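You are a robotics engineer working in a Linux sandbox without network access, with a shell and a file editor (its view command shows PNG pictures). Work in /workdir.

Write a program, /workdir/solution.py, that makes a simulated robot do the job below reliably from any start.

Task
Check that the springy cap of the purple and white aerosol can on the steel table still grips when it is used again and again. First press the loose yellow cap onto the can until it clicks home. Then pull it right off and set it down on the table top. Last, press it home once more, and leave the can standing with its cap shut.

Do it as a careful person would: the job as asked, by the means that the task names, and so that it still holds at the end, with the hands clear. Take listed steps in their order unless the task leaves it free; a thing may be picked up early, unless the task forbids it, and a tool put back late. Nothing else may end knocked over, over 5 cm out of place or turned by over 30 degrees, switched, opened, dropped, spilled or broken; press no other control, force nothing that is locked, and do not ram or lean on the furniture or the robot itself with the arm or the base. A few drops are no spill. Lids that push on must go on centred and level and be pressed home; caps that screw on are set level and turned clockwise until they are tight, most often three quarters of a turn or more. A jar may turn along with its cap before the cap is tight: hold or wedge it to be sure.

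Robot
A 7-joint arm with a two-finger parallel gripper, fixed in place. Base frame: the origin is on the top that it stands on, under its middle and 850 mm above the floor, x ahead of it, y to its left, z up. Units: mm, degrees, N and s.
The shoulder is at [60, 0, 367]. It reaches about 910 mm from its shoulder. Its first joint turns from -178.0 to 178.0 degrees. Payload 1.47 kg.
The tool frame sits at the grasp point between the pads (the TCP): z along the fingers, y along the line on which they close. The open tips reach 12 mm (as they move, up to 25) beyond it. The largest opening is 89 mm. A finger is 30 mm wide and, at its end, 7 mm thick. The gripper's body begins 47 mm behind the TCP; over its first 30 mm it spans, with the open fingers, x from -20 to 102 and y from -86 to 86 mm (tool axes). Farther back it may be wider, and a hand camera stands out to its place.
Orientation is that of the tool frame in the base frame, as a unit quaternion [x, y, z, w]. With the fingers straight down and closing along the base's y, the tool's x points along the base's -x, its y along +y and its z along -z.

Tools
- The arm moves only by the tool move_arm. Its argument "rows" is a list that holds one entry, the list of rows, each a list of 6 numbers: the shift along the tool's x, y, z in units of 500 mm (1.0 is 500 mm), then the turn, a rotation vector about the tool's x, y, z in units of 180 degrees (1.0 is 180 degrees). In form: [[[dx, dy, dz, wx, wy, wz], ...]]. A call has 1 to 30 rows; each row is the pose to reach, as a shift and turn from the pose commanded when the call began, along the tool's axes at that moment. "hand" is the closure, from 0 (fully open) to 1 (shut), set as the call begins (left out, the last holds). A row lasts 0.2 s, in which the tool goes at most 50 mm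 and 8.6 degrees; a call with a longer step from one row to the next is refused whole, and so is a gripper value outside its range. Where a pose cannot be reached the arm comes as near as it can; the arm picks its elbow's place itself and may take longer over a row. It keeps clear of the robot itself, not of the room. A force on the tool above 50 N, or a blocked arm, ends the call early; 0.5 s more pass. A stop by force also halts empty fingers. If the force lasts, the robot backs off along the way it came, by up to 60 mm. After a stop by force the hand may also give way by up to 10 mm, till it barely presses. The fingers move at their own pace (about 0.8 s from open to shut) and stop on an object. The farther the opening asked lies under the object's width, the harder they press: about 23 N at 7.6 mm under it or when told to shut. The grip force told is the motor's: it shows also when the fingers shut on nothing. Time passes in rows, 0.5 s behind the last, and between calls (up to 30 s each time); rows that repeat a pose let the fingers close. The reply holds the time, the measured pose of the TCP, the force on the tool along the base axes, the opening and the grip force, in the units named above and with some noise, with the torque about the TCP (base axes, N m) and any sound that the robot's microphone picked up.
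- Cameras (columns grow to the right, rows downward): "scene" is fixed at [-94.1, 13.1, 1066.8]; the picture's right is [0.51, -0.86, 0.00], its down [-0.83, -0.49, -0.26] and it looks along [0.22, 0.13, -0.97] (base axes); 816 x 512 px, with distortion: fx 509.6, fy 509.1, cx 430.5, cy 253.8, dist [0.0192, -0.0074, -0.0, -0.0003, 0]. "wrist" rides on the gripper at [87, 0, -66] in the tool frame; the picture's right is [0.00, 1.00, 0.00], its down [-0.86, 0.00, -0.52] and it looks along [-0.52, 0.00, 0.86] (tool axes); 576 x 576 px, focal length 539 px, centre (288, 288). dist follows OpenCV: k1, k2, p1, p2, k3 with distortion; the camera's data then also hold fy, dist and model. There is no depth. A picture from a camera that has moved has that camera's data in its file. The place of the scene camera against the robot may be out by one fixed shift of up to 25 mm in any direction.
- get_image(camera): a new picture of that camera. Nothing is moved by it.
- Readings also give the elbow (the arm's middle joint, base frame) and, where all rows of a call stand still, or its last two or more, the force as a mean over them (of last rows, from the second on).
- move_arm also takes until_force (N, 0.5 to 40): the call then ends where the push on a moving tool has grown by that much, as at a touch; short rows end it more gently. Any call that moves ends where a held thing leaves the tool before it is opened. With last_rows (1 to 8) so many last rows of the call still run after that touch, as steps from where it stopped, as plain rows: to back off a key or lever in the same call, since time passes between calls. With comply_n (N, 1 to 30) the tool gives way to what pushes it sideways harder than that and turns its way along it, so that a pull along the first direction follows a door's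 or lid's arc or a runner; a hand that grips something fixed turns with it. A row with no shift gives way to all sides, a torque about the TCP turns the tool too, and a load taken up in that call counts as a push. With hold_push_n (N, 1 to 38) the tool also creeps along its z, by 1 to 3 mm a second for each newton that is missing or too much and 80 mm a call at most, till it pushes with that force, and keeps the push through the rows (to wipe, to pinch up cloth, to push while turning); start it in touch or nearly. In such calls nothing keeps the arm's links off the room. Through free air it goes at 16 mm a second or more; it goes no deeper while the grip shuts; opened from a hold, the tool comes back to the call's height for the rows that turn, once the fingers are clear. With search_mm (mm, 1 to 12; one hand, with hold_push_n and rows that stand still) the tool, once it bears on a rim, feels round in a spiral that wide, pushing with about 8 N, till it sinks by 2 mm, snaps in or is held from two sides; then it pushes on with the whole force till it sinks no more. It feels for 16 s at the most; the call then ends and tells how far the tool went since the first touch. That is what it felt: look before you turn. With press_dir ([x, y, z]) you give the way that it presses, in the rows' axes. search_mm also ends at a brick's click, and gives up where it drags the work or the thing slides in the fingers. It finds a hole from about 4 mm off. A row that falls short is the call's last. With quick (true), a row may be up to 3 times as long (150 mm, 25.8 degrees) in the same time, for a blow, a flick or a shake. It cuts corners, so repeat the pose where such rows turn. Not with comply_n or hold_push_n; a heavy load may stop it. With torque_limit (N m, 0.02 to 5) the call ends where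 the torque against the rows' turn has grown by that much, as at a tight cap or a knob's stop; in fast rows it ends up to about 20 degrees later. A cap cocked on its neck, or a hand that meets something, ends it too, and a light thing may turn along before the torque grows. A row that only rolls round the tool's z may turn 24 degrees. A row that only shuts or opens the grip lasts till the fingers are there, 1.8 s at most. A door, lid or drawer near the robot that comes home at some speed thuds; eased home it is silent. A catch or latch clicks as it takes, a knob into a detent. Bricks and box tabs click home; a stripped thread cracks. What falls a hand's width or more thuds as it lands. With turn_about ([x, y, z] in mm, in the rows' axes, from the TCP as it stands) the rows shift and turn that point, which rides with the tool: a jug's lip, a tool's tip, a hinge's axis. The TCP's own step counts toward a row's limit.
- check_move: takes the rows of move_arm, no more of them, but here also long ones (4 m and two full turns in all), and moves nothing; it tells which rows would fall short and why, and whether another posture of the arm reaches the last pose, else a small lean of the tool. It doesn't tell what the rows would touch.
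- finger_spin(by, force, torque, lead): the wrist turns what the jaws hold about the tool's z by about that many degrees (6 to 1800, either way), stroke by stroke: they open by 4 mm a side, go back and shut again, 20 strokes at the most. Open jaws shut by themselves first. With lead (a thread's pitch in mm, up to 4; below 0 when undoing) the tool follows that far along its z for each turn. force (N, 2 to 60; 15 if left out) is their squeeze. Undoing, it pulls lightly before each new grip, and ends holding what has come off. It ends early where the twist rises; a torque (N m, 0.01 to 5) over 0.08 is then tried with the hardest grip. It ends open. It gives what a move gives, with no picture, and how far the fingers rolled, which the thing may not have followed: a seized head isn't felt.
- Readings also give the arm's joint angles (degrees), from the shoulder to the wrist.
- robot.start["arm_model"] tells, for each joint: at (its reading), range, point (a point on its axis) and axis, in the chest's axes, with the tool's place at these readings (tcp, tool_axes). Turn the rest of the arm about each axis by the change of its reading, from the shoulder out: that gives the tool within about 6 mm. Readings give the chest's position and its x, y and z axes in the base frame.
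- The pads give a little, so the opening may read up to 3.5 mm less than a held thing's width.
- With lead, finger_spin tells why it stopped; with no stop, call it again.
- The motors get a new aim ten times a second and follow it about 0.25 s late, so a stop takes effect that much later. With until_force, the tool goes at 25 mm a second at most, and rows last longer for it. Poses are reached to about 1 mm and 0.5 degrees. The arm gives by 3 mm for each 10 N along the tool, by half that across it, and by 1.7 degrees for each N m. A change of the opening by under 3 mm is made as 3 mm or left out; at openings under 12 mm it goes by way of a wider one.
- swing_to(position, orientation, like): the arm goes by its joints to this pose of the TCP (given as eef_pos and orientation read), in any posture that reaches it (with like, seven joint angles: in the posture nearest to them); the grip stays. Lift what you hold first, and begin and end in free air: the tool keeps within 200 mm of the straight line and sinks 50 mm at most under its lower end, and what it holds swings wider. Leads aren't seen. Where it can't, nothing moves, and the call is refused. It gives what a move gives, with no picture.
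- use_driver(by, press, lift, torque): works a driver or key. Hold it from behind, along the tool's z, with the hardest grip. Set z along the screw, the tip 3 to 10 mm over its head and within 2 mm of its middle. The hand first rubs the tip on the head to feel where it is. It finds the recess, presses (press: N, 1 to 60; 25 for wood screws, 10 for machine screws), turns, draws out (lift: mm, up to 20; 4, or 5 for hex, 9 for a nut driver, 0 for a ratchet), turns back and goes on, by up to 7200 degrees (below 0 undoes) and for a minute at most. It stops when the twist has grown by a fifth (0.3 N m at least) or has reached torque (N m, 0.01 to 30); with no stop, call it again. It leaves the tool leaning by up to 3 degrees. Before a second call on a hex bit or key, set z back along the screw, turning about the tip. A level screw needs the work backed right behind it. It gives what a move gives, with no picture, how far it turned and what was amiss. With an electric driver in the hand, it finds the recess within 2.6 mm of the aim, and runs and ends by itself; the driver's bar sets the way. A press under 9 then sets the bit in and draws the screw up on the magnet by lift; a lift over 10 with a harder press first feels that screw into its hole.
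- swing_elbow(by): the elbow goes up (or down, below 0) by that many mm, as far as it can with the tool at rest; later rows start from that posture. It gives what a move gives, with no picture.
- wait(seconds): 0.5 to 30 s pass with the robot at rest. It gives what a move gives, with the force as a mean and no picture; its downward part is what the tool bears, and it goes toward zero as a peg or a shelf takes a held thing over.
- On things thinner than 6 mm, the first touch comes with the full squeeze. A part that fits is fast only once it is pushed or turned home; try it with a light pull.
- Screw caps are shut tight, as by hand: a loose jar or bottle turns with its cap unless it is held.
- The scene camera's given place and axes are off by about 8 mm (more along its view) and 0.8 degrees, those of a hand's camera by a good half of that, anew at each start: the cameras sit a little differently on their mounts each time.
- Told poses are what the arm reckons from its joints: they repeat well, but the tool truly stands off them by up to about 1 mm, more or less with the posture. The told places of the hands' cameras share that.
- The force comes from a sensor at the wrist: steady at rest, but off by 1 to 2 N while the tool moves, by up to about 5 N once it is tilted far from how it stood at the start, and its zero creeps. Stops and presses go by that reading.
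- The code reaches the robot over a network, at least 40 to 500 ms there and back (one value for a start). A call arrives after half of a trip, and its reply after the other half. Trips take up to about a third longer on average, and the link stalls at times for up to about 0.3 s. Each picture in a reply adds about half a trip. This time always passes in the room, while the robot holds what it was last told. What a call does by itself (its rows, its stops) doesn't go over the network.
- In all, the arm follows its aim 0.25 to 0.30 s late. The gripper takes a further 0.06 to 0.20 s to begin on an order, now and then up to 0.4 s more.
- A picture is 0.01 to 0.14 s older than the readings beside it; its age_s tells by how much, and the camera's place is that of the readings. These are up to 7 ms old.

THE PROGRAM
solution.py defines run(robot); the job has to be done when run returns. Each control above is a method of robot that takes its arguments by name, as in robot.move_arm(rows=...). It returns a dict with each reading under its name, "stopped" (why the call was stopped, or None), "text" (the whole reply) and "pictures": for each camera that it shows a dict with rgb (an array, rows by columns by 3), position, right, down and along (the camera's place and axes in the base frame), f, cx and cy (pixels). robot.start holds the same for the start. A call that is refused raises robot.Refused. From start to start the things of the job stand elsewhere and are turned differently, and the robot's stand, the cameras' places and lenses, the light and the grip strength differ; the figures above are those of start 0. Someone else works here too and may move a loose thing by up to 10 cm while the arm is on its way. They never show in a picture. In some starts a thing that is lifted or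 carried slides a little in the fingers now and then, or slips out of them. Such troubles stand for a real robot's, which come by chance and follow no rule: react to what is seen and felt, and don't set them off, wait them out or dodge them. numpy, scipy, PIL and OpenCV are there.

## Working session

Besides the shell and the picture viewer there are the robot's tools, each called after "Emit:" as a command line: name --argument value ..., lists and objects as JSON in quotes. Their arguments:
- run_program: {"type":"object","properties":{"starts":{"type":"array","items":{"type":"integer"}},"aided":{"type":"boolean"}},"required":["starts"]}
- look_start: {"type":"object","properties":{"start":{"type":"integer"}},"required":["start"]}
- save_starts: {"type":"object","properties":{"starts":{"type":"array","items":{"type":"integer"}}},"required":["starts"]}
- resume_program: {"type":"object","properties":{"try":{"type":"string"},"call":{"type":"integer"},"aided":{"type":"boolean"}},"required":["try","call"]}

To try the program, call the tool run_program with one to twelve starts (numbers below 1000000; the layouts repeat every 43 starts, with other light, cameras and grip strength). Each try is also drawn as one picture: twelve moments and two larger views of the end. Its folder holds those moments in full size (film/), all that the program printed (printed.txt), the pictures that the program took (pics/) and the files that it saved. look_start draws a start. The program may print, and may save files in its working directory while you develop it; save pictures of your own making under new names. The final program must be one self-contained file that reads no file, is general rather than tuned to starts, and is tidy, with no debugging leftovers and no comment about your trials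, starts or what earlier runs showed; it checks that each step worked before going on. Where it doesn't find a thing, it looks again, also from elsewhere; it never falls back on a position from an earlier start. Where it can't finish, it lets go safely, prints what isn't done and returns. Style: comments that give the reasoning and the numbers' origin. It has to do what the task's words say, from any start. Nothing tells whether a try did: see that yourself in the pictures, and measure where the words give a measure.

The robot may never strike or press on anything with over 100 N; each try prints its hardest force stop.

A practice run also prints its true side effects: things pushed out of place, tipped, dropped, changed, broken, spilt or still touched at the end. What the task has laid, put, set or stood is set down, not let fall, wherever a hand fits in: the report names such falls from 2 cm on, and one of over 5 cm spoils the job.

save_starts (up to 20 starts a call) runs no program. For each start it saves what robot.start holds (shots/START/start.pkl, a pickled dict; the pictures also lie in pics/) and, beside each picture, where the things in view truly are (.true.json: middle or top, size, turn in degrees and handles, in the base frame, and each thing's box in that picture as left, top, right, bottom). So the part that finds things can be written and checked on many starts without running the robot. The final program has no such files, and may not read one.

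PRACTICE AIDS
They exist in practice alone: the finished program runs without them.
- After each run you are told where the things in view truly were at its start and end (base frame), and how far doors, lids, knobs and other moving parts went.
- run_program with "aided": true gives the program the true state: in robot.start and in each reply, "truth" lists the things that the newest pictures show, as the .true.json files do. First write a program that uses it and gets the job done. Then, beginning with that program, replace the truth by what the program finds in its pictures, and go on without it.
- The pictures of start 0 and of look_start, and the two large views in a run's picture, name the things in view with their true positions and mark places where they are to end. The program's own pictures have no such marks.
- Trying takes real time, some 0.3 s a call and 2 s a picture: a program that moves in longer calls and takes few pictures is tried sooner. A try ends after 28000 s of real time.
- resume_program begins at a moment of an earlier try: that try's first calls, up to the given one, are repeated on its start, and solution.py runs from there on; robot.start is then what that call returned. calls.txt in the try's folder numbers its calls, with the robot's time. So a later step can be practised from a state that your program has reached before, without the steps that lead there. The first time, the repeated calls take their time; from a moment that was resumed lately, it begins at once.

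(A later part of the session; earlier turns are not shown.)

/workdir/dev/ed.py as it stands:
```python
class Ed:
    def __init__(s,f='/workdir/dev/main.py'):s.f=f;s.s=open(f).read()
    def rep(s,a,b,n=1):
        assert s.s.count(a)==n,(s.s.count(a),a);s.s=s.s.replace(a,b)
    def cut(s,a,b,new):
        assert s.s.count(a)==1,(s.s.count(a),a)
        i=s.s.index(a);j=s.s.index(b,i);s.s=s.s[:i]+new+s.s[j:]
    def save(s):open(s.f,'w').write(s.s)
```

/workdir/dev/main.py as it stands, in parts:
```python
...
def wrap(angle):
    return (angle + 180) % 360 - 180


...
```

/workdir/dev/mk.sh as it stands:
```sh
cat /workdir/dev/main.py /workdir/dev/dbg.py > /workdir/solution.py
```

```bash
cd /workdir; md5sum solution.py dev/main.py dev/main_v7.py; cut -c1-210 runs/092_start40/log.txt | sed -n 1,130p
```

```text
9567a2deedec658e0a38423604e0f701  solution.py
ff9844ff66340ba46b797fc86dece2de  dev/main.py
ede8b9b68096f0c75e52e9a3376f70d2  dev/main_v7.py
1 survey/find PIC scene [('aer', [344.0, -89.0, 115.0], 0), ('lid', [230.0, 100.0, 30.0], 0)]
2 t2 survey/find/swing_to [260.9  75.5 320. ] F [-0.3 -0.6  0.1] w 88.8 g 0.0 [ 34 -54   0 159 -12  78 -74]  
3 survey/find/note PIC wrist [('aer', [344.0, -89.0, 115.0], 0), ('lid', [230.0, 100.0, 30.0], 0)]
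     can [340.4 -83.8   3. ] [ 0.  -0.1] sup [1.  0.9 0.8 1.  0.9 1.  0.4 1. ]
     seated None
4 survey/find PIC scene [('aer', [344.0, -89.0, 115.0], 0), ('lid', [230.0, 100.0, 30.0], 0)]
5 t5 survey/find/swing_to [143.2 197.9 320. ] F [-0.4  0.   0. ] w 88.8 g 0.1 [ 79 -54   1 159 -11  77 -75]  
6 survey/find/note PIC wrist [('aer', [344.0, -89.0, 115.0], 0), ('lid', [230.0, 100.0, 30.0], 0)]
     can [337.7 -86.    1.2] [ 0.2 -0.1] sup [1.  0.8 0.4 1.  0.5 0.  0.1 1. ]
     seated None
     cap [226.  101.3   0.1] [-0. -0.] sup [0.2 1.  1.  1. ]
7 t8 pick_cap/grasp_cap/go_over/swing_to [213.4  93.9 319.7] F [ 0.2 -0.1  0.1] w 88.8 g 0.1 [ 31 -51   0 156   0  87   0]  
9 t10 pick_cap/grasp_cap/go_over [226.5 101.6 270.1] F [ 0.5 -0.6  0.4] w 88.8 g 0.2 [ 32 -44   0 161   0  75   0]  
10 t16 pick_cap/grasp_cap [226.2 101.6 140.1] F [ 0.2 -0.2  0.3] w 88.8 g 0.1   
11 pick_cap/grasp_cap/note PIC wrist [('aer', [344.0, -89.0, 115.0], 0), ('lid', [230.0, 100.0, 30.0], 0)]
     can None
     cap [231.6 102.    2.6] [-0.1  0.1] sup [0.2 0.8 1.  0.5]
12 t18 pick_cap/grasp_cap/take_cap [230.8 101.6  95.3] F [0.7 0.1 0. ] w 88.8 g 0.0   
13 t22 pick_cap/grasp_cap/take_cap [231.6 102.8  32.7] F [ 0.2 -0.2  0.1] w 88.8 g 0.0   
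14 t24 pick_cap/grasp_cap/take_cap/grip [231.6 102.8  32.9] F [ 0.2 -0.2  0.9] w 61.2 g 5.7   
15 t25 pick_cap/grasp_cap/take_cap [231.9 101.7  77.8] F [-0.1 -0.4 -0.3] w 61.2 g 5.4   
16 t27 go_over/draw_in [232.6 101.1 320.1] F [ 0.4 -0.4  0.1] w 61.2 g 5.9 [ 31 -46   0 154   0  84  -1]  
17 t31 go_over/swing_to [272.3 126.8 319.8] F [-0.2  0.   0.3] w 58.8 g 0.1 [  53  -62  -16  164  -22   68 -146] the held thing left the tool; the commanded pose is now the meas ['heard: thud']
18 t32 go_over/grip [272.2 126.8 319.7] F [-0.3  0.1  0. ] w 54.8 g 0.0 [  53  -62  -16  164  -22   68 -146]  
! over False
19 t41  [272.  127.  110.4] F [-0.4  0.1 -0.1] w 54.8 g 0.1   
20 t48  [375.  192.8  76.2] F [-0.8 -0.4  2.8] w 54.8 g 0.6  stopped in row 4: the force on the tool changed by as much as wa 
21 t48  [375.1 192.6  76.2] F [-1.   0.   2.4] w 55.2 g 0.2  stopped in row 2: the force on the tool changed by as much as wa 
22 t50 grip [375.  192.2  75.2] F [-0.3 -0.2  0.9] w 88.8 g 0.1   
23 t51  [374.6 192.3  94.8] F [-0.3  0.4  0.1] w 88.8 g 0.1   
24 t53  [272.  126.6 139.9] F [-0.3 -0.3  0.6] w 88.8 g 0.1   
25 t55 draw_in [271.6 127.  319. ] F [-0.4  0.2  0.4] w 88.8 g 0.0   
! placed
26 survey/find PIC scene [('aer', [344.0, -89.0, 115.0], 0), ('lid', [391.0, 237.0, 32.0], 90)]
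27 t58 survey/find/swing_to [259.5  81.1 319.7] F [-0.5 -0.3  0.7] w 88.8 g 0.1 [ 34 -54   0 159 -12  77 -75]  
28 survey/find/note PIC wrist [('aer', [344.0, -89.0, 115.0], 0), ('lid', [391.0, 237.0, 32.0], 90)]
     can [340.3 -83.8   3.1] [ 0.1 -0.1] sup [1.  0.9 0.8 1.  0.6 1.  0.5 1. ]
     seated None
29 survey/find PIC scene [('aer', [344.0, -89.0, 115.0], 0), ('lid', [391.0, 237.0, 32.0], 90)]
30 t60 survey/find/swing_to [122.  205.8 319.6] F [-0.6 -0.3  0.2] w 88.8 g 0.1 [ 85 -54   1 160 -12  77 -75]  
31 survey/find/note PIC wrist [('aer', [344.0, -89.0, 115.0], 0), ('lid', [391.0, 237.0, 32.0], 90)]
     can None
     cap [406.  213.5  32.5] [-34.3  45.9] sup [1.  1.  0.9 1. ]
32 t64 press_cap/pick_cap/grasp_cap/go_over/swing_to [262.3 146.8 320.5] F [-0.3  0.5 -0.1] w 88.8 g 0.0 [  66  -65  -25  163  -28   70 -155]  
34 t71 press_cap/pick_cap/grasp_cap/go_over [351.7 210.9 270. ] F [-0.1  0.4 -0.2] w 88.8 g 0.1 [  75  -32  -39  154  -30   44 -157]  
35 t77 press_cap/pick_cap/grasp_cap [352.3 211.6 139.5] F [-0.5  0.4 -0.3] w 88.8 g 0.0   
36 press_cap/pick_cap/grasp_cap/note PIC wrist [('aer', [344.0, -89.0, 115.0], 0), ('lid', [391.0, 237.0, 32.0], 90)]
     can None
     cap [407.3 211.2  34.2] [-34.7  45.6] sup [1.  1.  0.9 0. ]
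37 t80 press_cap/pick_cap/grasp_cap/take_cap [367.5 219.   95.1] F [-0.3  0.3 -0.5] w 88.8 g 0.0   
38 t83 press_cap/pick_cap/grasp_cap/take_cap [381.1 227.8  63.9] F [-0.4  0.3  0. ] w 88.8 g 0.1  stopped in row 2: the arm was blocked (forearm on something outs 
39 t85 press_cap/pick_cap/grasp_cap [352.6 212.7 140.3] F [-0.2  0.6  0. ] w 88.8 g 0.0   
40 press_cap/pick_cap/grasp_cap/find PIC scene [('aer', [344.0, -89.0, 115.0], 0), ('lid', [391.0, 237.0, 32.0], 90)]
41 t87 press_cap/pick_cap/grasp_cap/find/draw_in [262.9 146.2 319.6] F [-0.8  0.6  0.2] w 88.8 g 0.0   
42 t89 press_cap/pick_cap/grasp_cap/find/swing_to [120.5 206.2 320.1] F [-0.8 -0.1  0.4] w 88.8 g 0.1 [ 85 -54   1 159 -11  77 -75]  
43 press_cap/pick_cap/grasp_cap/find/note PIC wrist [('aer', [344.0, -89.0, 115.0], 0), ('lid', [391.0, 237.0, 32.0], 90)]
     can None
     cap [406.3 213.6  32.6] [-34.2  46. ] sup [1. 1. 1. 1.]
44 t92 press_cap/pick_cap/grasp_cap/go_over/swing_to [257.6 142.6 320.6] F [-0.4  0.3 -0.3] w 88.8 g 0.1 [  44  -58   -1  163  -10   66 -134]  
46 t100 press_cap/pick_cap/grasp_cap/go_over [342.6 237.6 269. ] F [ 0.  -0.2  0.3] w 88.8 g 0.1 [  44  -21    0  151  -12   42 -129]  
47 t106 press_cap/pick_cap/grasp_cap [342.7 237.9 140.5] F [-0.3 -0.2  0.3] w 88.8 g 0.1   
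48 press_cap/pick_cap/grasp_cap/note PIC wrist [('aer', [344.0, -89.0, 115.0], 0), ('lid', [391.0, 237.0, 32.0], 90)]
     can None
     cap [405.4 211.8  34. ] [-33.4  46.6] sup [1.  0.6 0.7 0.5]
49 t109 press_cap/pick_cap/grasp_cap/take_cap [360.9 236.1  95. ] F [-0.5  0.3  0.2] w 88.8 g 0.0   
50 t111 press_cap/pick_cap/grasp_cap/take_cap [372.  236.4  74.2] F [-3.3 -1.3  1.2] w 89.2 g 0.3  stopped in row 2: the force on the tool changed by as much as wa 
51 t112 press_cap/pick_cap/grasp_cap [343.7 237.5 140.5] F [-0.1  0.   0. ] w 88.8 g 0.0   
52 press_cap/pick_cap/grasp_cap/find PIC scene [('aer', [344.0, -89.0, 115.0], 0), ('lid', [391.0, 237.0, 32.0], 90)]
53 t115 press_cap/pick_cap/grasp_cap/find/draw_in [246.2 156.9 320.6] F [-0.3  0.5  0.4] w 88.8 g 0.0   
54 t117 press_cap/pick_cap/grasp_cap/find/swing_to [121.  206.6 319.9] F [-0.4 -0.2  0.3] w 88.8 g 0.0 [ 85 -54   1 159 -11  77 -76]  
55 press_cap/pick_cap/grasp_cap/find/note PIC wrist [('aer', [344.0, -89.0, 115.0], 0), ('lid', [391.0, 237.0, 32.0], 90)]
     can None
     cap [407.5 213.8  31.4] [-34.5  45.8] sup [1.  1.  1.  0.3]
56 t120 press_cap/pick_cap/grasp_cap/go_over/swing_to [234.8 125.5 319.8] F [-1.1 -0.6  0.8] w 88.8 g 0.1 [ 48 -54   0 159 -12  77 -75]  
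58 t130 press_cap/pick_cap/grasp_cap/go_over [361.9 275.  269.9] F [-0.4 -0.3  0.6] w 88.8 g 0.0 [ 46  -6   2 133 -14  56 -70]  
59 t134 press_cap/pick_cap/grasp_cap [365.1 277.1 205. ] F [-0.4 -0.9  3. ] w 89.6 g 0.7  stopped in row 3: the force on the tool changed by as much as wa 
60 t137 press_cap/pick_cap/grasp_cap/go_over/draw_in [217.5 141.7 319.6] F [-0.3  0.2  0.1] w 88.8 g 0.0 [ 50 -54   4 159  -9  78 -72]  
61 t142 press_cap/pick_cap/grasp_cap/go_over/swing_to [255.7 141.5 319.5] F [ 0.1  0.4 -0.4] w 88.8 g 0.1 [ 26 -58   2 163  12  67 127]  
63 t148 press_cap/pick_cap/grasp_cap/go_over [354.2 184.7 319.6] F [-2.5  0.1 -0.3] w 88.8 g 0.1 [ 24 -31   3 149  13  53 124] stopped in row 5: the force on the tool changed by as much as wa 
64 t149 press_cap/pick_cap/grasp_cap/go_over/draw_in [264.7 127.2 322.2] F [0.1 0.4 0. ] w 88.8 g 0.1 [ 22 -57   1 162  12  69 123]  
65 t151 press_cap/pick_cap/grasp_cap/go_over/swing_to [233.8 125.7 319.7] F [ 0.3  0.5 -0.4] w 88.8 g 0.1 [ 25 -54  -1 160  11  77  76]  
67 t156 press_cap/pick_cap/grasp_cap/go_over [326.7 164.6 319. ] F [-0.4  0.1  0. ] w 88.8 g 0.1 [ 25 -29  -1 145  12  66  73] stopped in row 4: the arm was blocked; the commanded pose is now 
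68 t158 press_cap/pick_cap/grasp_cap/go_over/draw_in [240.9 111.4 320. ] F [0.3 0.2 0.1] w 88.8 g 0.0 [ 22 -54  -2 159  10  78  73]  
69 t163 press_cap/pick_cap/grasp_cap/go_over/swing_to [262.6 146.6 319.9] F [-0.8  0.4  0. ] w 88.8 g 0.1 [  66  -65  -24  163  -28   70 -155]  
71 t170 press_cap/pick_cap/grasp_cap/go_over [353.2 210.8 270.4] F [-1.   0.3  0.2] w 88.8 g 0.1 [  75  -32  -39  154  -30   43 -157]  
72 t176 press_cap/pick_cap/grasp_cap [352.4 210.8 139.8] F [-0.4  0.4  0. ] w 88.8 g 0.2   
73 press_cap/pick_cap/grasp_cap/note PIC wrist [('aer', [344.0, -89.0, 115.0], 0), ('lid', [391.0, 237.0, 32.0], 90)]
     can None
     cap [407.4 211.1  34.2] [-34.5  45.7] sup [1.  1.  1.  0.1]
74 t180 press_cap/pick_cap/grasp_cap/take_cap [368.  219.2  94.7] F [-0.2  0.4 -0.4] w 88.8 g 0.1   
75 t182 press_cap/pick_cap/grasp_cap/take_cap [384.4 228.   63. ] F [-1.  -0.1  0.1] w 88.8 g 0.1  stopped in row 2: the arm was blocked (forearm on something outs 
76 t184 press_cap/pick_cap/grasp_cap [352.6 212.  139.5] F [-0.6  0.4 -0.4] w 88.8 g 0.0   
77 press_cap/pick_cap/grasp_cap/find PIC scene [('aer', [344.0, -89.0, 115.0], 0), ('lid', [391.0, 237.0, 32.0], 90)]
78 t187 press_cap/pick_cap/grasp_cap/find/draw_in [263.3 146.1 319.7] F [-0.4  0.1  0. ] w 88.8 g 0.0   
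79 t189 press_cap/pick_cap/grasp_cap/find/swing_to [119.5 206.6 319.7] F [-0.5 -0.5  0.2] w 88.8 g 0.1 [ 85 -54   1 159 -11  77 -75]  
80 press_cap/pick_cap/grasp_cap/find/note PIC wrist [('aer', [344.0, -89.0, 115.0], 0), ('lid', [391.0, 237.0, 32.0], 90)]
     can None
     cap [405.6 213.5  32.7] [-33.9  46.2] sup [1. 1. 1. 1.]
81 t194 press_cap/pick_cap/grasp_cap/go_over/swing_to [233.8 126.5 320. ] F [0.  0.7 0.1] w 88.8 g 0.1 [ 25 -54  -1 160  11  77  76]  
83 t199 press_cap/pick_cap/grasp_cap/go_over [331.5 167.2 318.9] F [-2.5  0.4  0. ] w 88.8 g 0.1 [ 25 -28  -1 145  12  65  73] stopped in row 4: the force on the tool changed by as much as wa 
84 t201 press_cap/pick_cap/grasp_cap/go_over/draw_in [241.  111.  321.6] F [ 0.3  0.4 -0.4] w 88.8 g 0.0 [ 22 -53  -2 159  10  78  72]  
85 t203 press_cap/pick_cap/grasp_cap/go_over/swing_to [255.9 142.  319.6] F [-0.3  0.5  0. ] w 88.8 g 0.0 [ 26 -58   2 163  12  67 127]  
87 t208 press_cap/pick_cap/grasp_cap/go_over [353.8 183.9 319.2] F [-2.7  0.  -0.5] w 88.8 g 0.1 [ 24 -31   3 149  13  54 124] stopped in row 5: the force on the tool changed by as much as wa 
88 t210 press_cap/pick_cap/grasp_cap/go_over/draw_in [263.9 128.4 322.5] F [-0.4  0.3 -0.1] w 88.8 g 0.0 [ 22 -57   1 162  11  68 123]  
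89 t213 press_cap/pick_cap/grasp_cap/go_over/swing_to [205.8 106.  320. ] F [-0.1 -0.2  0.6] w 88.8 g 0.1 [ 37 -51  -1 156   0  87   1]  
91 t222 press_cap/pick_cap/grasp_cap/go_over [343.7 206.8 318.9] F [-2.3 -1.3  1.2] w 88.8 g 0.1 [ 36 -13   0 130   0  75   1] stopped in row 6: the force on the tool changed by as much as wa 
92 t224 press_cap/pick_cap/grasp_cap/go_over/draw_in [205.9 104.4 320.2] F [-0.2 -0.1  0.4] w 88.8 g 0.1 [ 36 -51   0 156   0  87  -1]  
93 t226 press_cap/pick_cap/grasp_cap/go_over/swing_to [224.6 119.  320.2] F [-0.1  0.5  0.2] w 88.8 g 0.0 [ 25 -53   0 158  10  81  56]  
95 t231 press_cap/pick_cap/grasp_cap/go_over [316.2 162.  319.6] F [-0.5  0.3  0.2] w 88.8 g 0.1 [ 25 -28   0 144  11  70  55] stopped in row 4: the arm was blocked; the commanded pose is now 
96 t233 press_cap/pick_cap/grasp_cap/go_over/draw_in [229.6 107.9 319.4] F [-0.3  0.3  0.4] w 88.8 g 0.0 [ 22 -53  -1 158   9  81  54]  
97 t235 press_cap/pick_cap/grasp_cap/go_over/swing_to [211.  109.5 319.8] F [-0.5 -0.4  0.4] w 88.8 g 0.1 [ 43 -51   0 157  -5  85 -27]  
99 t245 press_cap/pick_cap/grasp_cap/go_over [362.9 244.9 319.3] F [-1.6 -0.6  1.1] w 88.8 g 0.0 [ 41  -6   1 124  -6  73 -26] stopped in row 7: the force on the tool changed by as much as wa 
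100 t247 press_cap/pick_cap/grasp_cap/go_over/draw_in [204.2 116.  320.7] F [-0.3 -0.4  0.7] w 88.8 g 0.1 [ 42 -51   2 156  -4  86 -27]  
101 t249 press_cap/pick_cap/grasp_cap/go_over/swing_to [210.4 109.7 320.5] F [-0.5  0.6 -0.2] w 88.8 g 0.0 [ 28 -51   1 156   6  85  27]  
103 t254 press_cap/pick_cap/grasp_cap/go_over [304.3 163.8 318.7] F [-0.5 -0.5  0.2] w 88.8 g 0.0 [ 28 -26   2 141   6  75  26] stopped in row 5: the arm was blocked (hand on something outside 
104 t256 press_cap/pick_cap/grasp_cap/go_over/draw_in [214.3 103.7 319.8] F [0.1 0.2 0.3] w 88.8 g 0.0 [ 26 -51   0 157   6  85  25]  
105 t260 press_cap/pick_cap/grasp_cap/go_over/swing_to [257.4 142.8 319.9] F [-0.5  0.2  0. ] w 88.8 g 0.1 [  44  -59   -1  164  -10   66 -134]  
107 t268 press_cap/pick_cap/grasp_cap/go_over [342.2 236.8 269.6] F [-0.4  0.3  0.2] w 88.8 g 0.1 [  44  -21    0  151  -12   43 -129]  
108 t274 press_cap/pick_cap/grasp_cap [342.9 237.7 140.4] F [-0.8  0.1  0.4] w 88.8 g 0.0   
109 press_cap/pick_cap/grasp_cap/note PIC wrist [('aer', [344.0, -89.0, 115.0], 0), ('lid', [391.0, 237.0, 32.0], 90)]
     can None
     cap [405.4 211.8  33.8] [-33.4  46.5] sup [1.  0.7 0.7 0.4]
110 t276 press_cap/pick_cap/grasp_cap/take_cap [360.5 235.9  94.4] F [-0.4  0.1 -0. ] w 88.8 g 0.1   
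111 t278 press_cap/pick_cap/grasp_cap/take_cap [371.8 236.1  74.7] F [-2.9 -0.4  1.1] w 89.2 g 0.3  stopped in row 2: the force on the tool changed by as much as wa 
112 t280 press_cap/pick_cap/grasp_cap [343.7 237.3 140.1] F [-0.2  0.4 -0.3] w 88.8 g 0.0   
113 press_cap/pick_cap/grasp_cap/find PIC scene [('aer', [344.0, -89.0, 115.0], 0), ('lid', [391.0, 237.0, 32.0], 90)]
114 t282 press_cap/pick_cap/grasp_cap/find/draw_in [245.9 156.6 320.5] F [-0.3  0.3  0. ] w 88.8 g 0.0   
115 t284 press_cap/pick_cap/grasp_cap/find/swing_to [120.8 206.4 320.3] F [-0.7  0.2  0. ] w 88.8 g 0.0 [ 85 -54   1 159 -11  77 -75]  
116 press_cap/pick_cap/grasp_cap/find/note PIC wrist [('aer', [344.0, -89.0, 115.0], 0), ('lid', [391.0, 237.0, 32.0], 90)]
     can None
```

View /workdir/runs/092_start40/film.png

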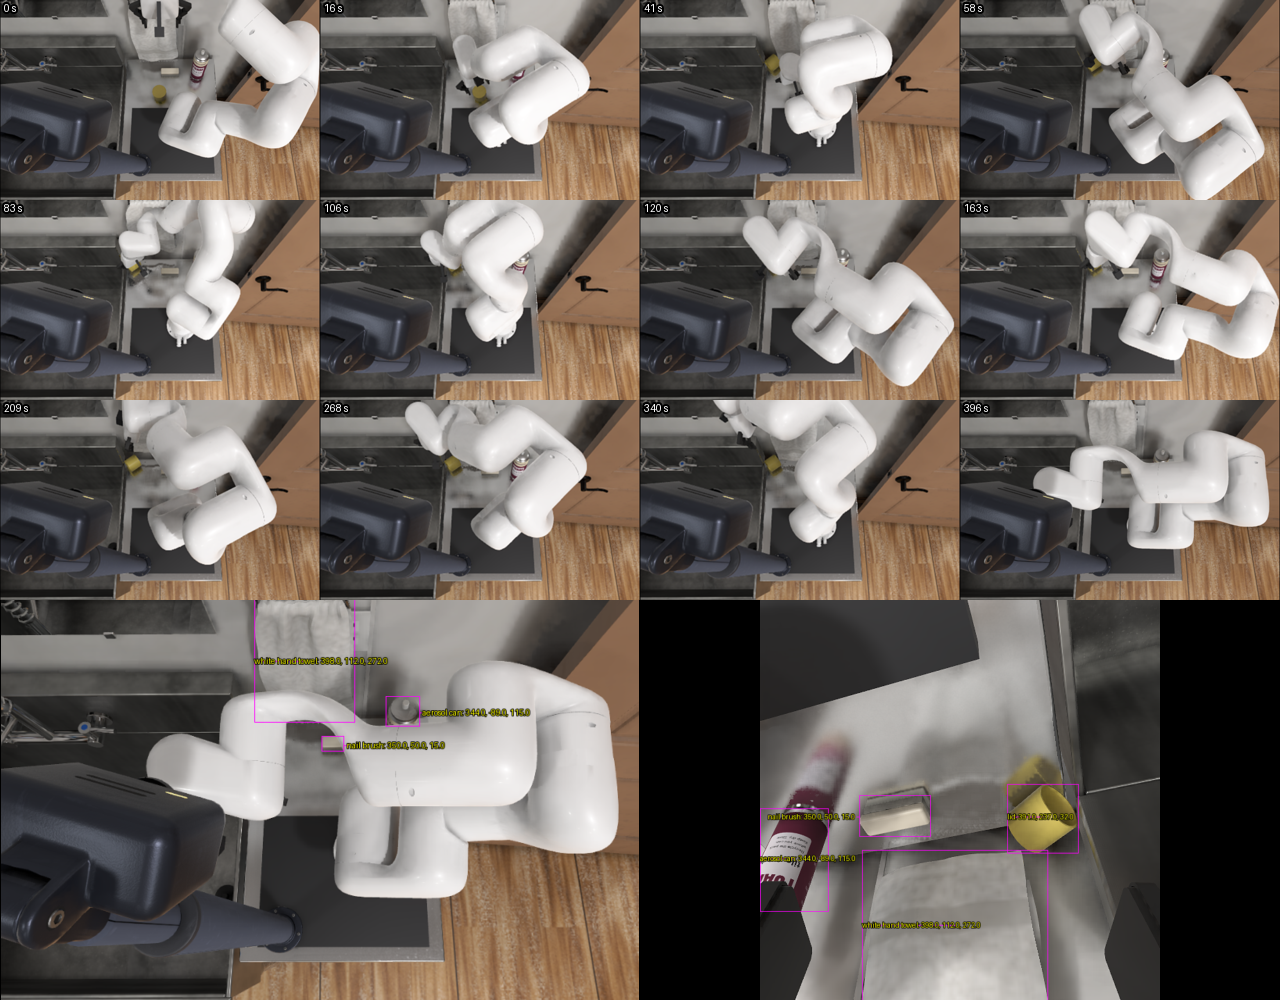

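```bash
cd /workdir; grep -n "stopped\|heard\|Done" runs/092_start12/log.txt | cut -c1-200 | head -30; cd dev; cp main.py main_v8a.py; python3 - <<'EOF'
from ed import Ed
e=Ed()
e.rep('''    """Extra cost near bearings that did not work, enough to outweigh any mild awkwardness."""
    return sum(300 for other in failed if abs(wrap(bearing - other)) < 35)
''','''    """Extra cost near bearings that did not work, enough to outweigh any mild awkwardness.

    Half a turn to the left and to the right count apart, since they twist the arm opposite ways.
    """
    return sum(300 for other in failed if abs(bearing - other) < 35)
''')
e.save()
EOF
sh mk.sh
```

```text
34:28 t73  [387.8 200.   33. ] F [ 0.2  0.1 -0.3] w 60.9 g 5.6  stopped in row 10: the force on the tool changed by as much as w 
76:58 t137 press_cap [363.6 -80.4 233.1] F [ 0.6  0.  -0.6] w 64.5 g 26.9  stopped in row 17: the force on the tool changed by as much as w ['heard: snap']
96:77 t165 pull_cap/carry_can [297.5 -61.4 245.7] F [0.5 0.1 0.1] w 64.9 g 0.3   ['heard: pop']
107:87 t189 put_cap_on_table/set_down_cap/lower_cap [328.8 165.9  34.2] F [0.3 0.2 0.2] w 64.5 g 16.3  stopped in row 8: the force on the tool changed by as much as wa 
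136:108 t234 press_cap [295.5 -64.5 236.6] F [-0.2 -0.6  1.1] w 64.5 g 27.4  stopped in row 17: the force on the tool changed by as much as w ['heard: snap']
157:127 t265 return_can/stand_can [364.7 -79.5 233.9] F [ 0.1  0.5 -2.8] w 64.5 g 24.7  stopped in row 11: the force on the tool changed by as much as w 
163:Done: the cap clicked home, came off, was set down and clicked home again.
```

Emit:
resume_program --try "092_start40" --call 25 --aided true

```text
start 40: the program ran to its end; ended at 374 s after 121 calls; force stops 0; side effects: none; picture: runs/093_start40/film.png
truly, at the start (base frame, mm): aerosol can middle [344.0, -89.0, 115.0], turned -112.0 degrees; white hand towel middle [398.0, 107.0, 272.0], its own corners [[397.0, 198.0, 73.0], [406.0, 13.0, 75.0], [408.0, 10.0, 107.0], [407.0, 198.0, 107.0]], 5% lying open; lid middle [230.0, 100.0, 30.0], turned -90.0 degrees
truly, at the end (base frame, mm): aerosol can middle [344.0, -89.0, 115.0], turned -112.0 degrees; white hand towel middle [397.0, 111.0, 272.0], its own corners [[364.0, 199.0, 70.0], [401.0, 14.0, 73.0], [408.0, 19.0, 107.0], [394.0, 207.0, 117.0]], 5% lying open; nail brush middle [350.0, 50.0, 15.0], turned -90.0 degrees; lid middle [391.0, 237.0, 32.0], turned -143.0 degrees
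truly, parts that move: cold lever of the sink tap turns from 0 (shut) to 80 (open) degrees: 0 at the start, 0 to 0 on the way, 0 at the end
Not done: press the cap home; pull the cap off; set the cap down; press the cap home again; leave the can shut in its place (the cap could not be picked up).
```

```bash
cd /workdir; grep -v "seated\|can None\|can \[\|draw_in\|PIC scene" runs/093_start40/log.txt | sed 's/press_cap\/pick_cap\/grasp_cap//' | cut -c1-230 | sed -n 1,100p
```

```text
2 t58 survey/find/swing_to [258.7  80.9 320.4] F [-0.5 -0.2  0.9] w 88.8 g 0.1 [ 34 -54   0 159 -12  78 -74]  
3 survey/find/note PIC wrist [('aer', [344.0, -89.0, 115.0], 0), ('lid', [391.0, 237.0, 32.0], 90)]
5 t60 survey/find/swing_to [121.4 206.  319.8] F [-0.8  0.1  0.1] w 88.8 g 0.2 [ 85 -54   1 160 -11  77 -76]  
6 survey/find/note PIC wrist [('aer', [344.0, -89.0, 115.0], 0), ('lid', [391.0, 237.0, 32.0], 90)]
     cap [405.8 213.5  32.5] [-34.1  46. ] sup [1. 1. 1. 1.]
7 t64 /go_over/swing_to [262.6 146.9 319.7] F [-0.6  0.4 -0.5] w 88.8 g 0.1 [  66  -65  -25  163  -28   70 -155]  
9 t71 /go_over [351.1 210.4 269.9] F [-0.3  0.  -0.1] w 88.8 g 0.1 [  75  -32  -39  154  -30   44 -157]  
10 t77  [350.9 211.  139.9] F [-0.6  0.6 -0.2] w 88.8 g 0.0   
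11 /note PIC wrist [('aer', [344.0, -89.0, 115.0], 0), ('lid', [391.0, 237.0, 32.0], 90)]
     cap [407.5 210.9  34.3] [-34.6  45.6] sup [1.  1.  1.  0.1]
12 t81 /take_cap [367.2 218.9  94.9] F [-0.3  0.5 -0.5] w 88.8 g 0.1   
13 t83 /take_cap [381.5 228.5  64.1] F [-0.6  0.2  0.2] w 88.8 g 0.1  stopped in row 2: the arm was blocked (forearm on something outs 
14 t85  [351.4 211.2 140.4] F [-0.4  0.9  0.3] w 88.8 g 0.1   
17 t90 /find/swing_to [120.3 206.3 320.3] F [-0.6  0.   0.3] w 88.8 g 0.1 [ 85 -54   1 159 -11  77 -75]  
18 /find/note PIC wrist [('aer', [344.0, -89.0, 115.0], 0), ('lid', [391.0, 237.0, 32.0], 90)]
     cap [406.5 213.4  32.3] [-34.2  46. ] sup [1.  1.  1.  0.8]
19 t96 /go_over/swing_to [262.5 146.8 319.9] F [-0.4  0.6  0. ] w 88.8 g 0.1 [  4 -66  26 163  29  70 154]  
20 /go_over/reaches CHECK would fall short: row 4 (row 4: joint 7 at its end (1 is at the shoulder); short by 23.0 mm and 0.0 degrees; another posture of th
21 t97 /go_over/swing_to [260.7 145.5 320.1] F [-0.2  0.2  0. ] w 88.8 g 0.1 [ 29 -59   2 164   8  64 152]  
23 t105 /go_over [363.  200.1 269.6] F [-0.4  0.4  0.2] w 88.8 g 0.1 [ 29 -24   2 154   9  40 149]  
24 t111  [363.4 200.1 140.4] F [-0.5  0.3 -0.4] w 88.8 g 0.0   
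25 /note PIC wrist [('aer', [344.0, -89.0, 115.0], 0), ('lid', [391.0, 237.0, 32.0], 90)]
     cap [370.9 256.2  35.8] [ 34.4 -45.8] sup [0. 1. 1. 1.]
26 t113 /take_cap [373.3 209.5  94.8] F [ 0.2  0.6 -0.2] w 88.8 g 0.0   
27 t115 /take_cap [380.2 221.6  70.1] F [-3.7  0.2  1.9] w 88.8 g 0.0  stopped in row 2: the force on the tool changed by as much as wa 
28 t117  [366.3 199.3 141.1] F [-0.3 -0.1  0. ] w 88.8 g 0.1   
31 t125 /find/swing_to [122.1 205.9 319.9] F [-0.3  0.   0.3] w 88.8 g 0.0 [ 85 -54   1 160 -12  77 -75]  
32 /find/note PIC wrist [('aer', [344.0, -89.0, 115.0], 0), ('lid', [391.0, 237.0, 32.0], 90)]
     cap [406.7 213.8  31.8] [-34.3  45.9] sup [1.  1.  0.9 0.7]
33 t128 /go_over/swing_to [257.9 142.5 320.1] F [-0.5 -0.1 -0.3] w 88.8 g 0.0 [  44  -58   -1  164  -10   66 -134]  
35 t136 /go_over [343.4 237.3 270. ] F [-0.2  0.   0.2] w 88.8 g 0.1 [  44  -21    0  151  -12   42 -129]  
36 t142  [344.  237.4 140.5] F [-0.5  0.5  0.2] w 88.8 g 0.0   
37 /note PIC wrist [('aer', [344.0, -89.0, 115.0], 0), ('lid', [391.0, 237.0, 32.0], 90)]
     cap [405.3 211.8  34.1] [-33.3  46.6] sup [1.  0.6 0.7 0.5]
38 t144 /take_cap [360.9 235.8  94.3] F [-0.4  0.1 -0.1] w 88.8 g 0.1   
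39 t146 /take_cap [371.2 235.9  75.4] F [-1.9 -0.6  0.4] w 88.8 g 0.0  stopped in row 2: the force on the tool changed by as much as wa 
40 t148  [344.5 237.9 141.7] F [-0.4  0.3  0.1] w 88.8 g 0.1   
43 t152 /find/swing_to [121.8 206.2 319.8] F [-0.5 -0.1  0.4] w 88.8 g 0.1 [ 85 -54   1 159 -11  77 -75]  
44 /find/note PIC wrist [('aer', [344.0, -89.0, 115.0], 0), ('lid', [391.0, 237.0, 32.0], 90)]
     cap [406.1 213.5  32.4] [-34.2  45.9] sup [1.  1.  0.9 1. ]
45 t155 /go_over/swing_to [234.2 125.4 319.5] F [-0.6 -0.2  0.4] w 88.8 g 0.1 [ 48 -54   0 159 -12  78 -75]  
47 t166 /go_over [362.2 274.6 271.3] F [-0.5  0.1  0.4] w 88.8 g 0.1 [ 46  -6   1 133 -14  56 -70]  
48 t170  [365.5 277.1 204.1] F [-1.9 -0.3  2. ] w 89.2 g 0.1  stopped in row 3: the force on the tool changed by as much as wa 
50 t176 /go_over/swing_to [233.9 126.2 320.1] F [ 0.   0.2 -0.6] w 88.8 g 0.0 [ 25 -54  -1 159  11  77  76]  
52 t182 /go_over [329.9 166.1 318.8] F [-2.6  0.1 -0.1] w 88.8 g 0.1 [ 25 -28  -1 145  12  66  73] stopped in row 4: the force on the tool changed by as much as wa 
54 t189 /go_over/swing_to [262.  146.8 319.4] F [-0.8  0.5 -0.7] w 88.8 g 0.1 [  66  -66  -25  164  -28   70 -155]  
56 t196 /go_over [351.9 210.7 270.8] F [-0.4  0.4 -0.1] w 88.8 g 0.1 [  75  -32  -39  154  -30   44 -157]  
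57 t202  [351.7 210.9 139.9] F [-0.5  0.1  0.1] w 88.8 g 0.1   
58 /note PIC wrist [('aer', [344.0, -89.0, 115.0], 0), ('lid', [391.0, 237.0, 32.0], 90)]
     cap [407.5 211.2  34.2] [-34.6  45.7] sup [0.9 1.  0.9 0.1]
59 t205 /take_cap [367.7 219.7  94.9] F [-0.3  0.2 -0.5] w 88.8 g 0.0   
60 t208 /take_cap [384.4 229.1  61.7] F [-0.6  0.4  0.1] w 88.8 g 0.0  stopped in row 2: the arm was blocked (forearm on something outs 
61 t210  [352.2 211.2 139. ] F [-0.7  0.2  0.2] w 88.8 g 0.0   
64 t214 /find/swing_to [120.6 206.8 320.1] F [-0.8 -0.2  0. ] w 88.8 g 0.1 [ 85 -54   1 159 -11  77 -76]  
65 /find/note PIC wrist [('aer', [344.0, -89.0, 115.0], 0), ('lid', [391.0, 237.0, 32.0], 90)]
     cap [406.4 213.4  32.5] [-34.2  46. ] sup [1.  1.  1.  0.8]
66 t219 /go_over/swing_to [234.  125.9 320. ] F [0.1 0.3 0.1] w 88.8 g 0.0 [ 24 -54  -1 159  11  77  76]  
68 t225 /go_over [330.2 167.6 319.3] F [-1.6  0.1 -0.1] w 88.8 g 0.1 [ 24 -28   0 145  12  66  73] stopped in row 4: the force on the tool changed by as much as wa 
70 t229 /go_over/swing_to [263.  146.7 320. ] F [-0.6  0.3  0.2] w 88.8 g 0.1 [  4 -66  26 163  29  70 154]  
71 /go_over/reaches CHECK would fall short: row 4 (row 4: joint 7 at its end (1 is at the shoulder); short by 23.0 mm and 0.0 degrees; another posture of th
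72 t233 /go_over/swing_to [206.  105.1 320.2] F [-0.3  0.   0.4] w 88.8 g 0.0 [ 37 -51  -1 156  -1  87   0]  
74 t241 /go_over [343.7 205.7 319.9] F [-1.4 -0.4  1.1] w 88.8 g 0.1 [ 36 -13   0 130   0  75   0] stopped in row 6: the force on the tool changed by as much as wa 
76 t245 /go_over/swing_to [224.7 119.1 319.6] F [0.1 0.5 0. ] w 88.8 g 0.1 [ 25 -53  -1 158  10  81  57]  
78 t251 /go_over [316.7 162.  318.8] F [-0.5  0.3  0. ] w 88.8 g 0.1 [ 25 -28   0 144  11  70  55] stopped in row 4: the arm was blocked (hand on something outside 
80 t255 /go_over/swing_to [211.5 109.3 319.6] F [-0.3 -0.4  0.5] w 88.8 g 0.0 [ 42 -51   0 156  -5  85 -27]  
82 t264 /go_over [362.8 245.  320.7] F [-2.  -0.6  1.6] w 88.8 g 0.1 [ 41  -6   1 124  -6  73 -26] stopped in row 7: the force on the tool changed by as much as wa 
84 t270 /go_over/swing_to [257.8 143.3 319.8] F [-0.8  0.5 -0.2] w 88.8 g 0.0 [ 27 -58   2 163  11  66 134]  
86 t276 /go_over [356.7 187.9 319.7] F [-2.3  0.4 -0.4] w 88.8 g 0.2 [ 25 -31   3 149  12  52 130] stopped in row 5: the force on the tool changed by as much as wa 
88 t281 /go_over/swing_to [210.7 109.2 320.1] F [-0.1  0.2  0.2] w 88.8 g 0.0 [ 28 -52   0 157   6  85  26]  
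90 t286 /go_over [305.2 163.8 318.6] F [-0.5  0.1  0. ] w 88.8 g 0.1 [ 28 -26   1 141   6  74  26] stopped in row 5: the arm was blocked (hand on something outside 
92 t292 /go_over/swing_to [257.7 142.7 320.5] F [-0.6 -0.3  0.4] w 88.8 g 0.1 [  44  -58   -1  163  -10   66 -134]  
94 t300 /go_over [343.3 237.  269.8] F [-1.   0.1  0.5] w 88.8 g 0.1 [  44  -21    0  150  -12   42 -129]  
95 t306  [344.1 237.8 140.3] F [-0.7  0.1  0. ] w 88.8 g 0.2   
96 /note PIC wrist [('aer', [344.0, -89.0, 115.0], 0), ('lid', [391.0, 237.0, 32.0], 90)]
     cap [405.5 211.8  34. ] [-33.4  46.6] sup [1.  0.6 0.8 0.4]
97 t308 /take_cap [360.9 235.1  94.5] F [-0.7 -0.1 -0.1] w 88.8 g 0.1   
98 t310 /take_cap [371.5 236.4  75.5] F [-1.4 -0.1  0.1] w 88.8 g 0.0  stopped in row 2: the force on the tool changed by as much as wa 
99 t312  [343.8 237.8 140.6] F [-0.6 -0.2 -0.1] w 88.8 g 0.1   
102 t316 /find/swing_to [120.5 206.1 320. ] F [-0.6 -0.1  0.2] w 88.8 g 0.1 [ 85 -54   1 159 -11  77 -75]  
103 /find/note PIC wrist [('aer', [344.0, -89.0, 115.0], 0), ('lid', [391.0, 237.0, 32.0], 90)]
     cap [405.9 213.4  32.5] [-34.2  46. ] sup [0.9 1.  1.  1. ]
104 t319 /go_over/swing_to [210.8 109.5 319.9] F [-0.9  0.   0.7] w 88.8 g 0.1 [ 42 -51   1 157  -5  85 -27]  
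106 t329 /go_over [362.8 246.1 319.7] F [-1.1 -0.3  0.5] w 88.8 g 0.0 [ 41  -6   1 124  -6  73 -26] stopped in row 7: the force on the tool changed by as much as wa 
108 t333 /go_over/swing_to [210.8 109.  320.5] F [-0.4  0.   0. ] w 88.8 g 0.2 [ 28 -51   0 156   6  85  26]  
110 t339 /go_over [303.8 163.8 319.2] F [-0.7 -0.3  0. ] w 88.8 g 0.0 [ 28 -26   1 141   6  75  26] stopped in row 5: the arm was blocked (hand on something outside 
112 t343 /go_over/swing_to [257.4 142.6 319.7] F [-0.2  0.3 -0.2] w 88.8 g 0.1 [ 26 -58   2 164  11  66 133]  
114 t349 /go_over [356.1 188.2 319.9] F [-2.8 -0.2  0.4] w 88.8 g 0.0 [ 25 -31   3 149  12  52 130] stopped in row 5: the force on the tool changed by as much as wa 
116 t355 /go_over/swing_to [234.2 125.9 320.2] F [-0.9 -0.2  0.6] w 88.8 g 0.0 [ 48 -54   0 159 -12  78 -75]  
118 t366 /go_over [361.6 274.  270. ] F [-1.   0.1  0.2] w 88.8 g 0.0 [ 46  -6   1 133 -14  56 -70]  
119 t370  [364.  276.1 205.1] F [-1.8 -0.6  2. ] w 89.2 g 0.2  stopped in row 3: the force on the tool changed by as much as wa 
Not done: press the cap home; pull the cap off; set the cap down; press the cap home again; leave the can shut in its place (the cap could not be picked up).
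120 t372 give_up/let_go/grip [364.  276.1 205.1] F [-1.7 -0.7  1.9] w 89.2 g 0.4   
```

```bash
cd /workdir; cp dev/main_v8a.py dev/main.py; cp dev/main.py solution.py; md5sum solution.py; python3 -m pyflakes solution.py 2>&1 | head; python3 -c "import ast;ast.parse(open('solution.py').read())"; awk 'length>120' solution.py; grep -n "def grasp_cap" -A 44 solution.py
```

```text
ff9844ff66340ba46b797fc86dece2de  solution.py
python3.13: No module named pyflakes
829:    def grasp_cap(self):
830-        """Pick the cap up however it lies; return how it lay and how far the hand leaned."""
831-        arm, blocked = self.arm, []
832-        for _ in range(8):
833-            if arm.opening < OPEN:
834-                arm.grip(OPEN)
835-            aim = self.cap
836-            floor = max(level for level in (0, PLATE_TOP, SEAT) if level < aim.middle[2])   # table, plate or can
837-            hover = min(floor + HOVER, OVER_CAP)
838-            # Where room is short the hand comes in aslant, from 45 mm to the free side. Under the overhang
839-            # it grips off centre, with its fingers' middle 26 mm from the plate: half their width and 11.
840-            radius = polar(aim.middle)[1]
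841-            lean = STEEP if radius < NEAR else LEAN
842-            offset = 0 if NEAR <= radius <= FAR else 45
843-            tcp = at(aim.middle if floor else clear_of_plate(aim.middle, 26), floor + GRIP)
844-            bearings = self.cap_bearings(aim, tcp, lean, blocked)
845-            if not arm.go_over(tcp, max(hover, PASS), bearings, lean, offset):
846-                blocked += bearings
847-                continue
848-            if not arm.move(at(arm.position, hover), until_force=10):
849-                blocked.append(arm.bearing)
850-                continue
851-            # The close look decides. A cap that has moved since it was last seen is approached anew.
852-            cap = self.note()[CAP]
853-            if not cap:
854-                self.find(CAN)
855-            elif np.linalg.norm(cap.middle - aim.middle) > 25 or abs(cap.axis @ aim.axis) < 0.95:
856-                continue
857-            else:
858-                entry = arm.position
859-                if not self.take_cap(cap, floor, lean, offset):
860-                    blocked.append(arm.bearing)
861-                if radius > FAR:
862-                    arm.move(entry, step=20)        # only the way it came down is known to be free
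863-                if arm.holding:
864-                    return cap, lean
865-            self.find(CAP)
866-        raise Failure("the cap could not be picked up")
867-
868-    def pick_cap(self):
869-        """End with the cap upright in the hand. One that has fallen over is tipped up a quarter at a time."""
870-        for _ in range(20):
871-            cap, lean = self.grasp_cap()
872-            if cap.upright and lean == LEAN:
873-                return
```

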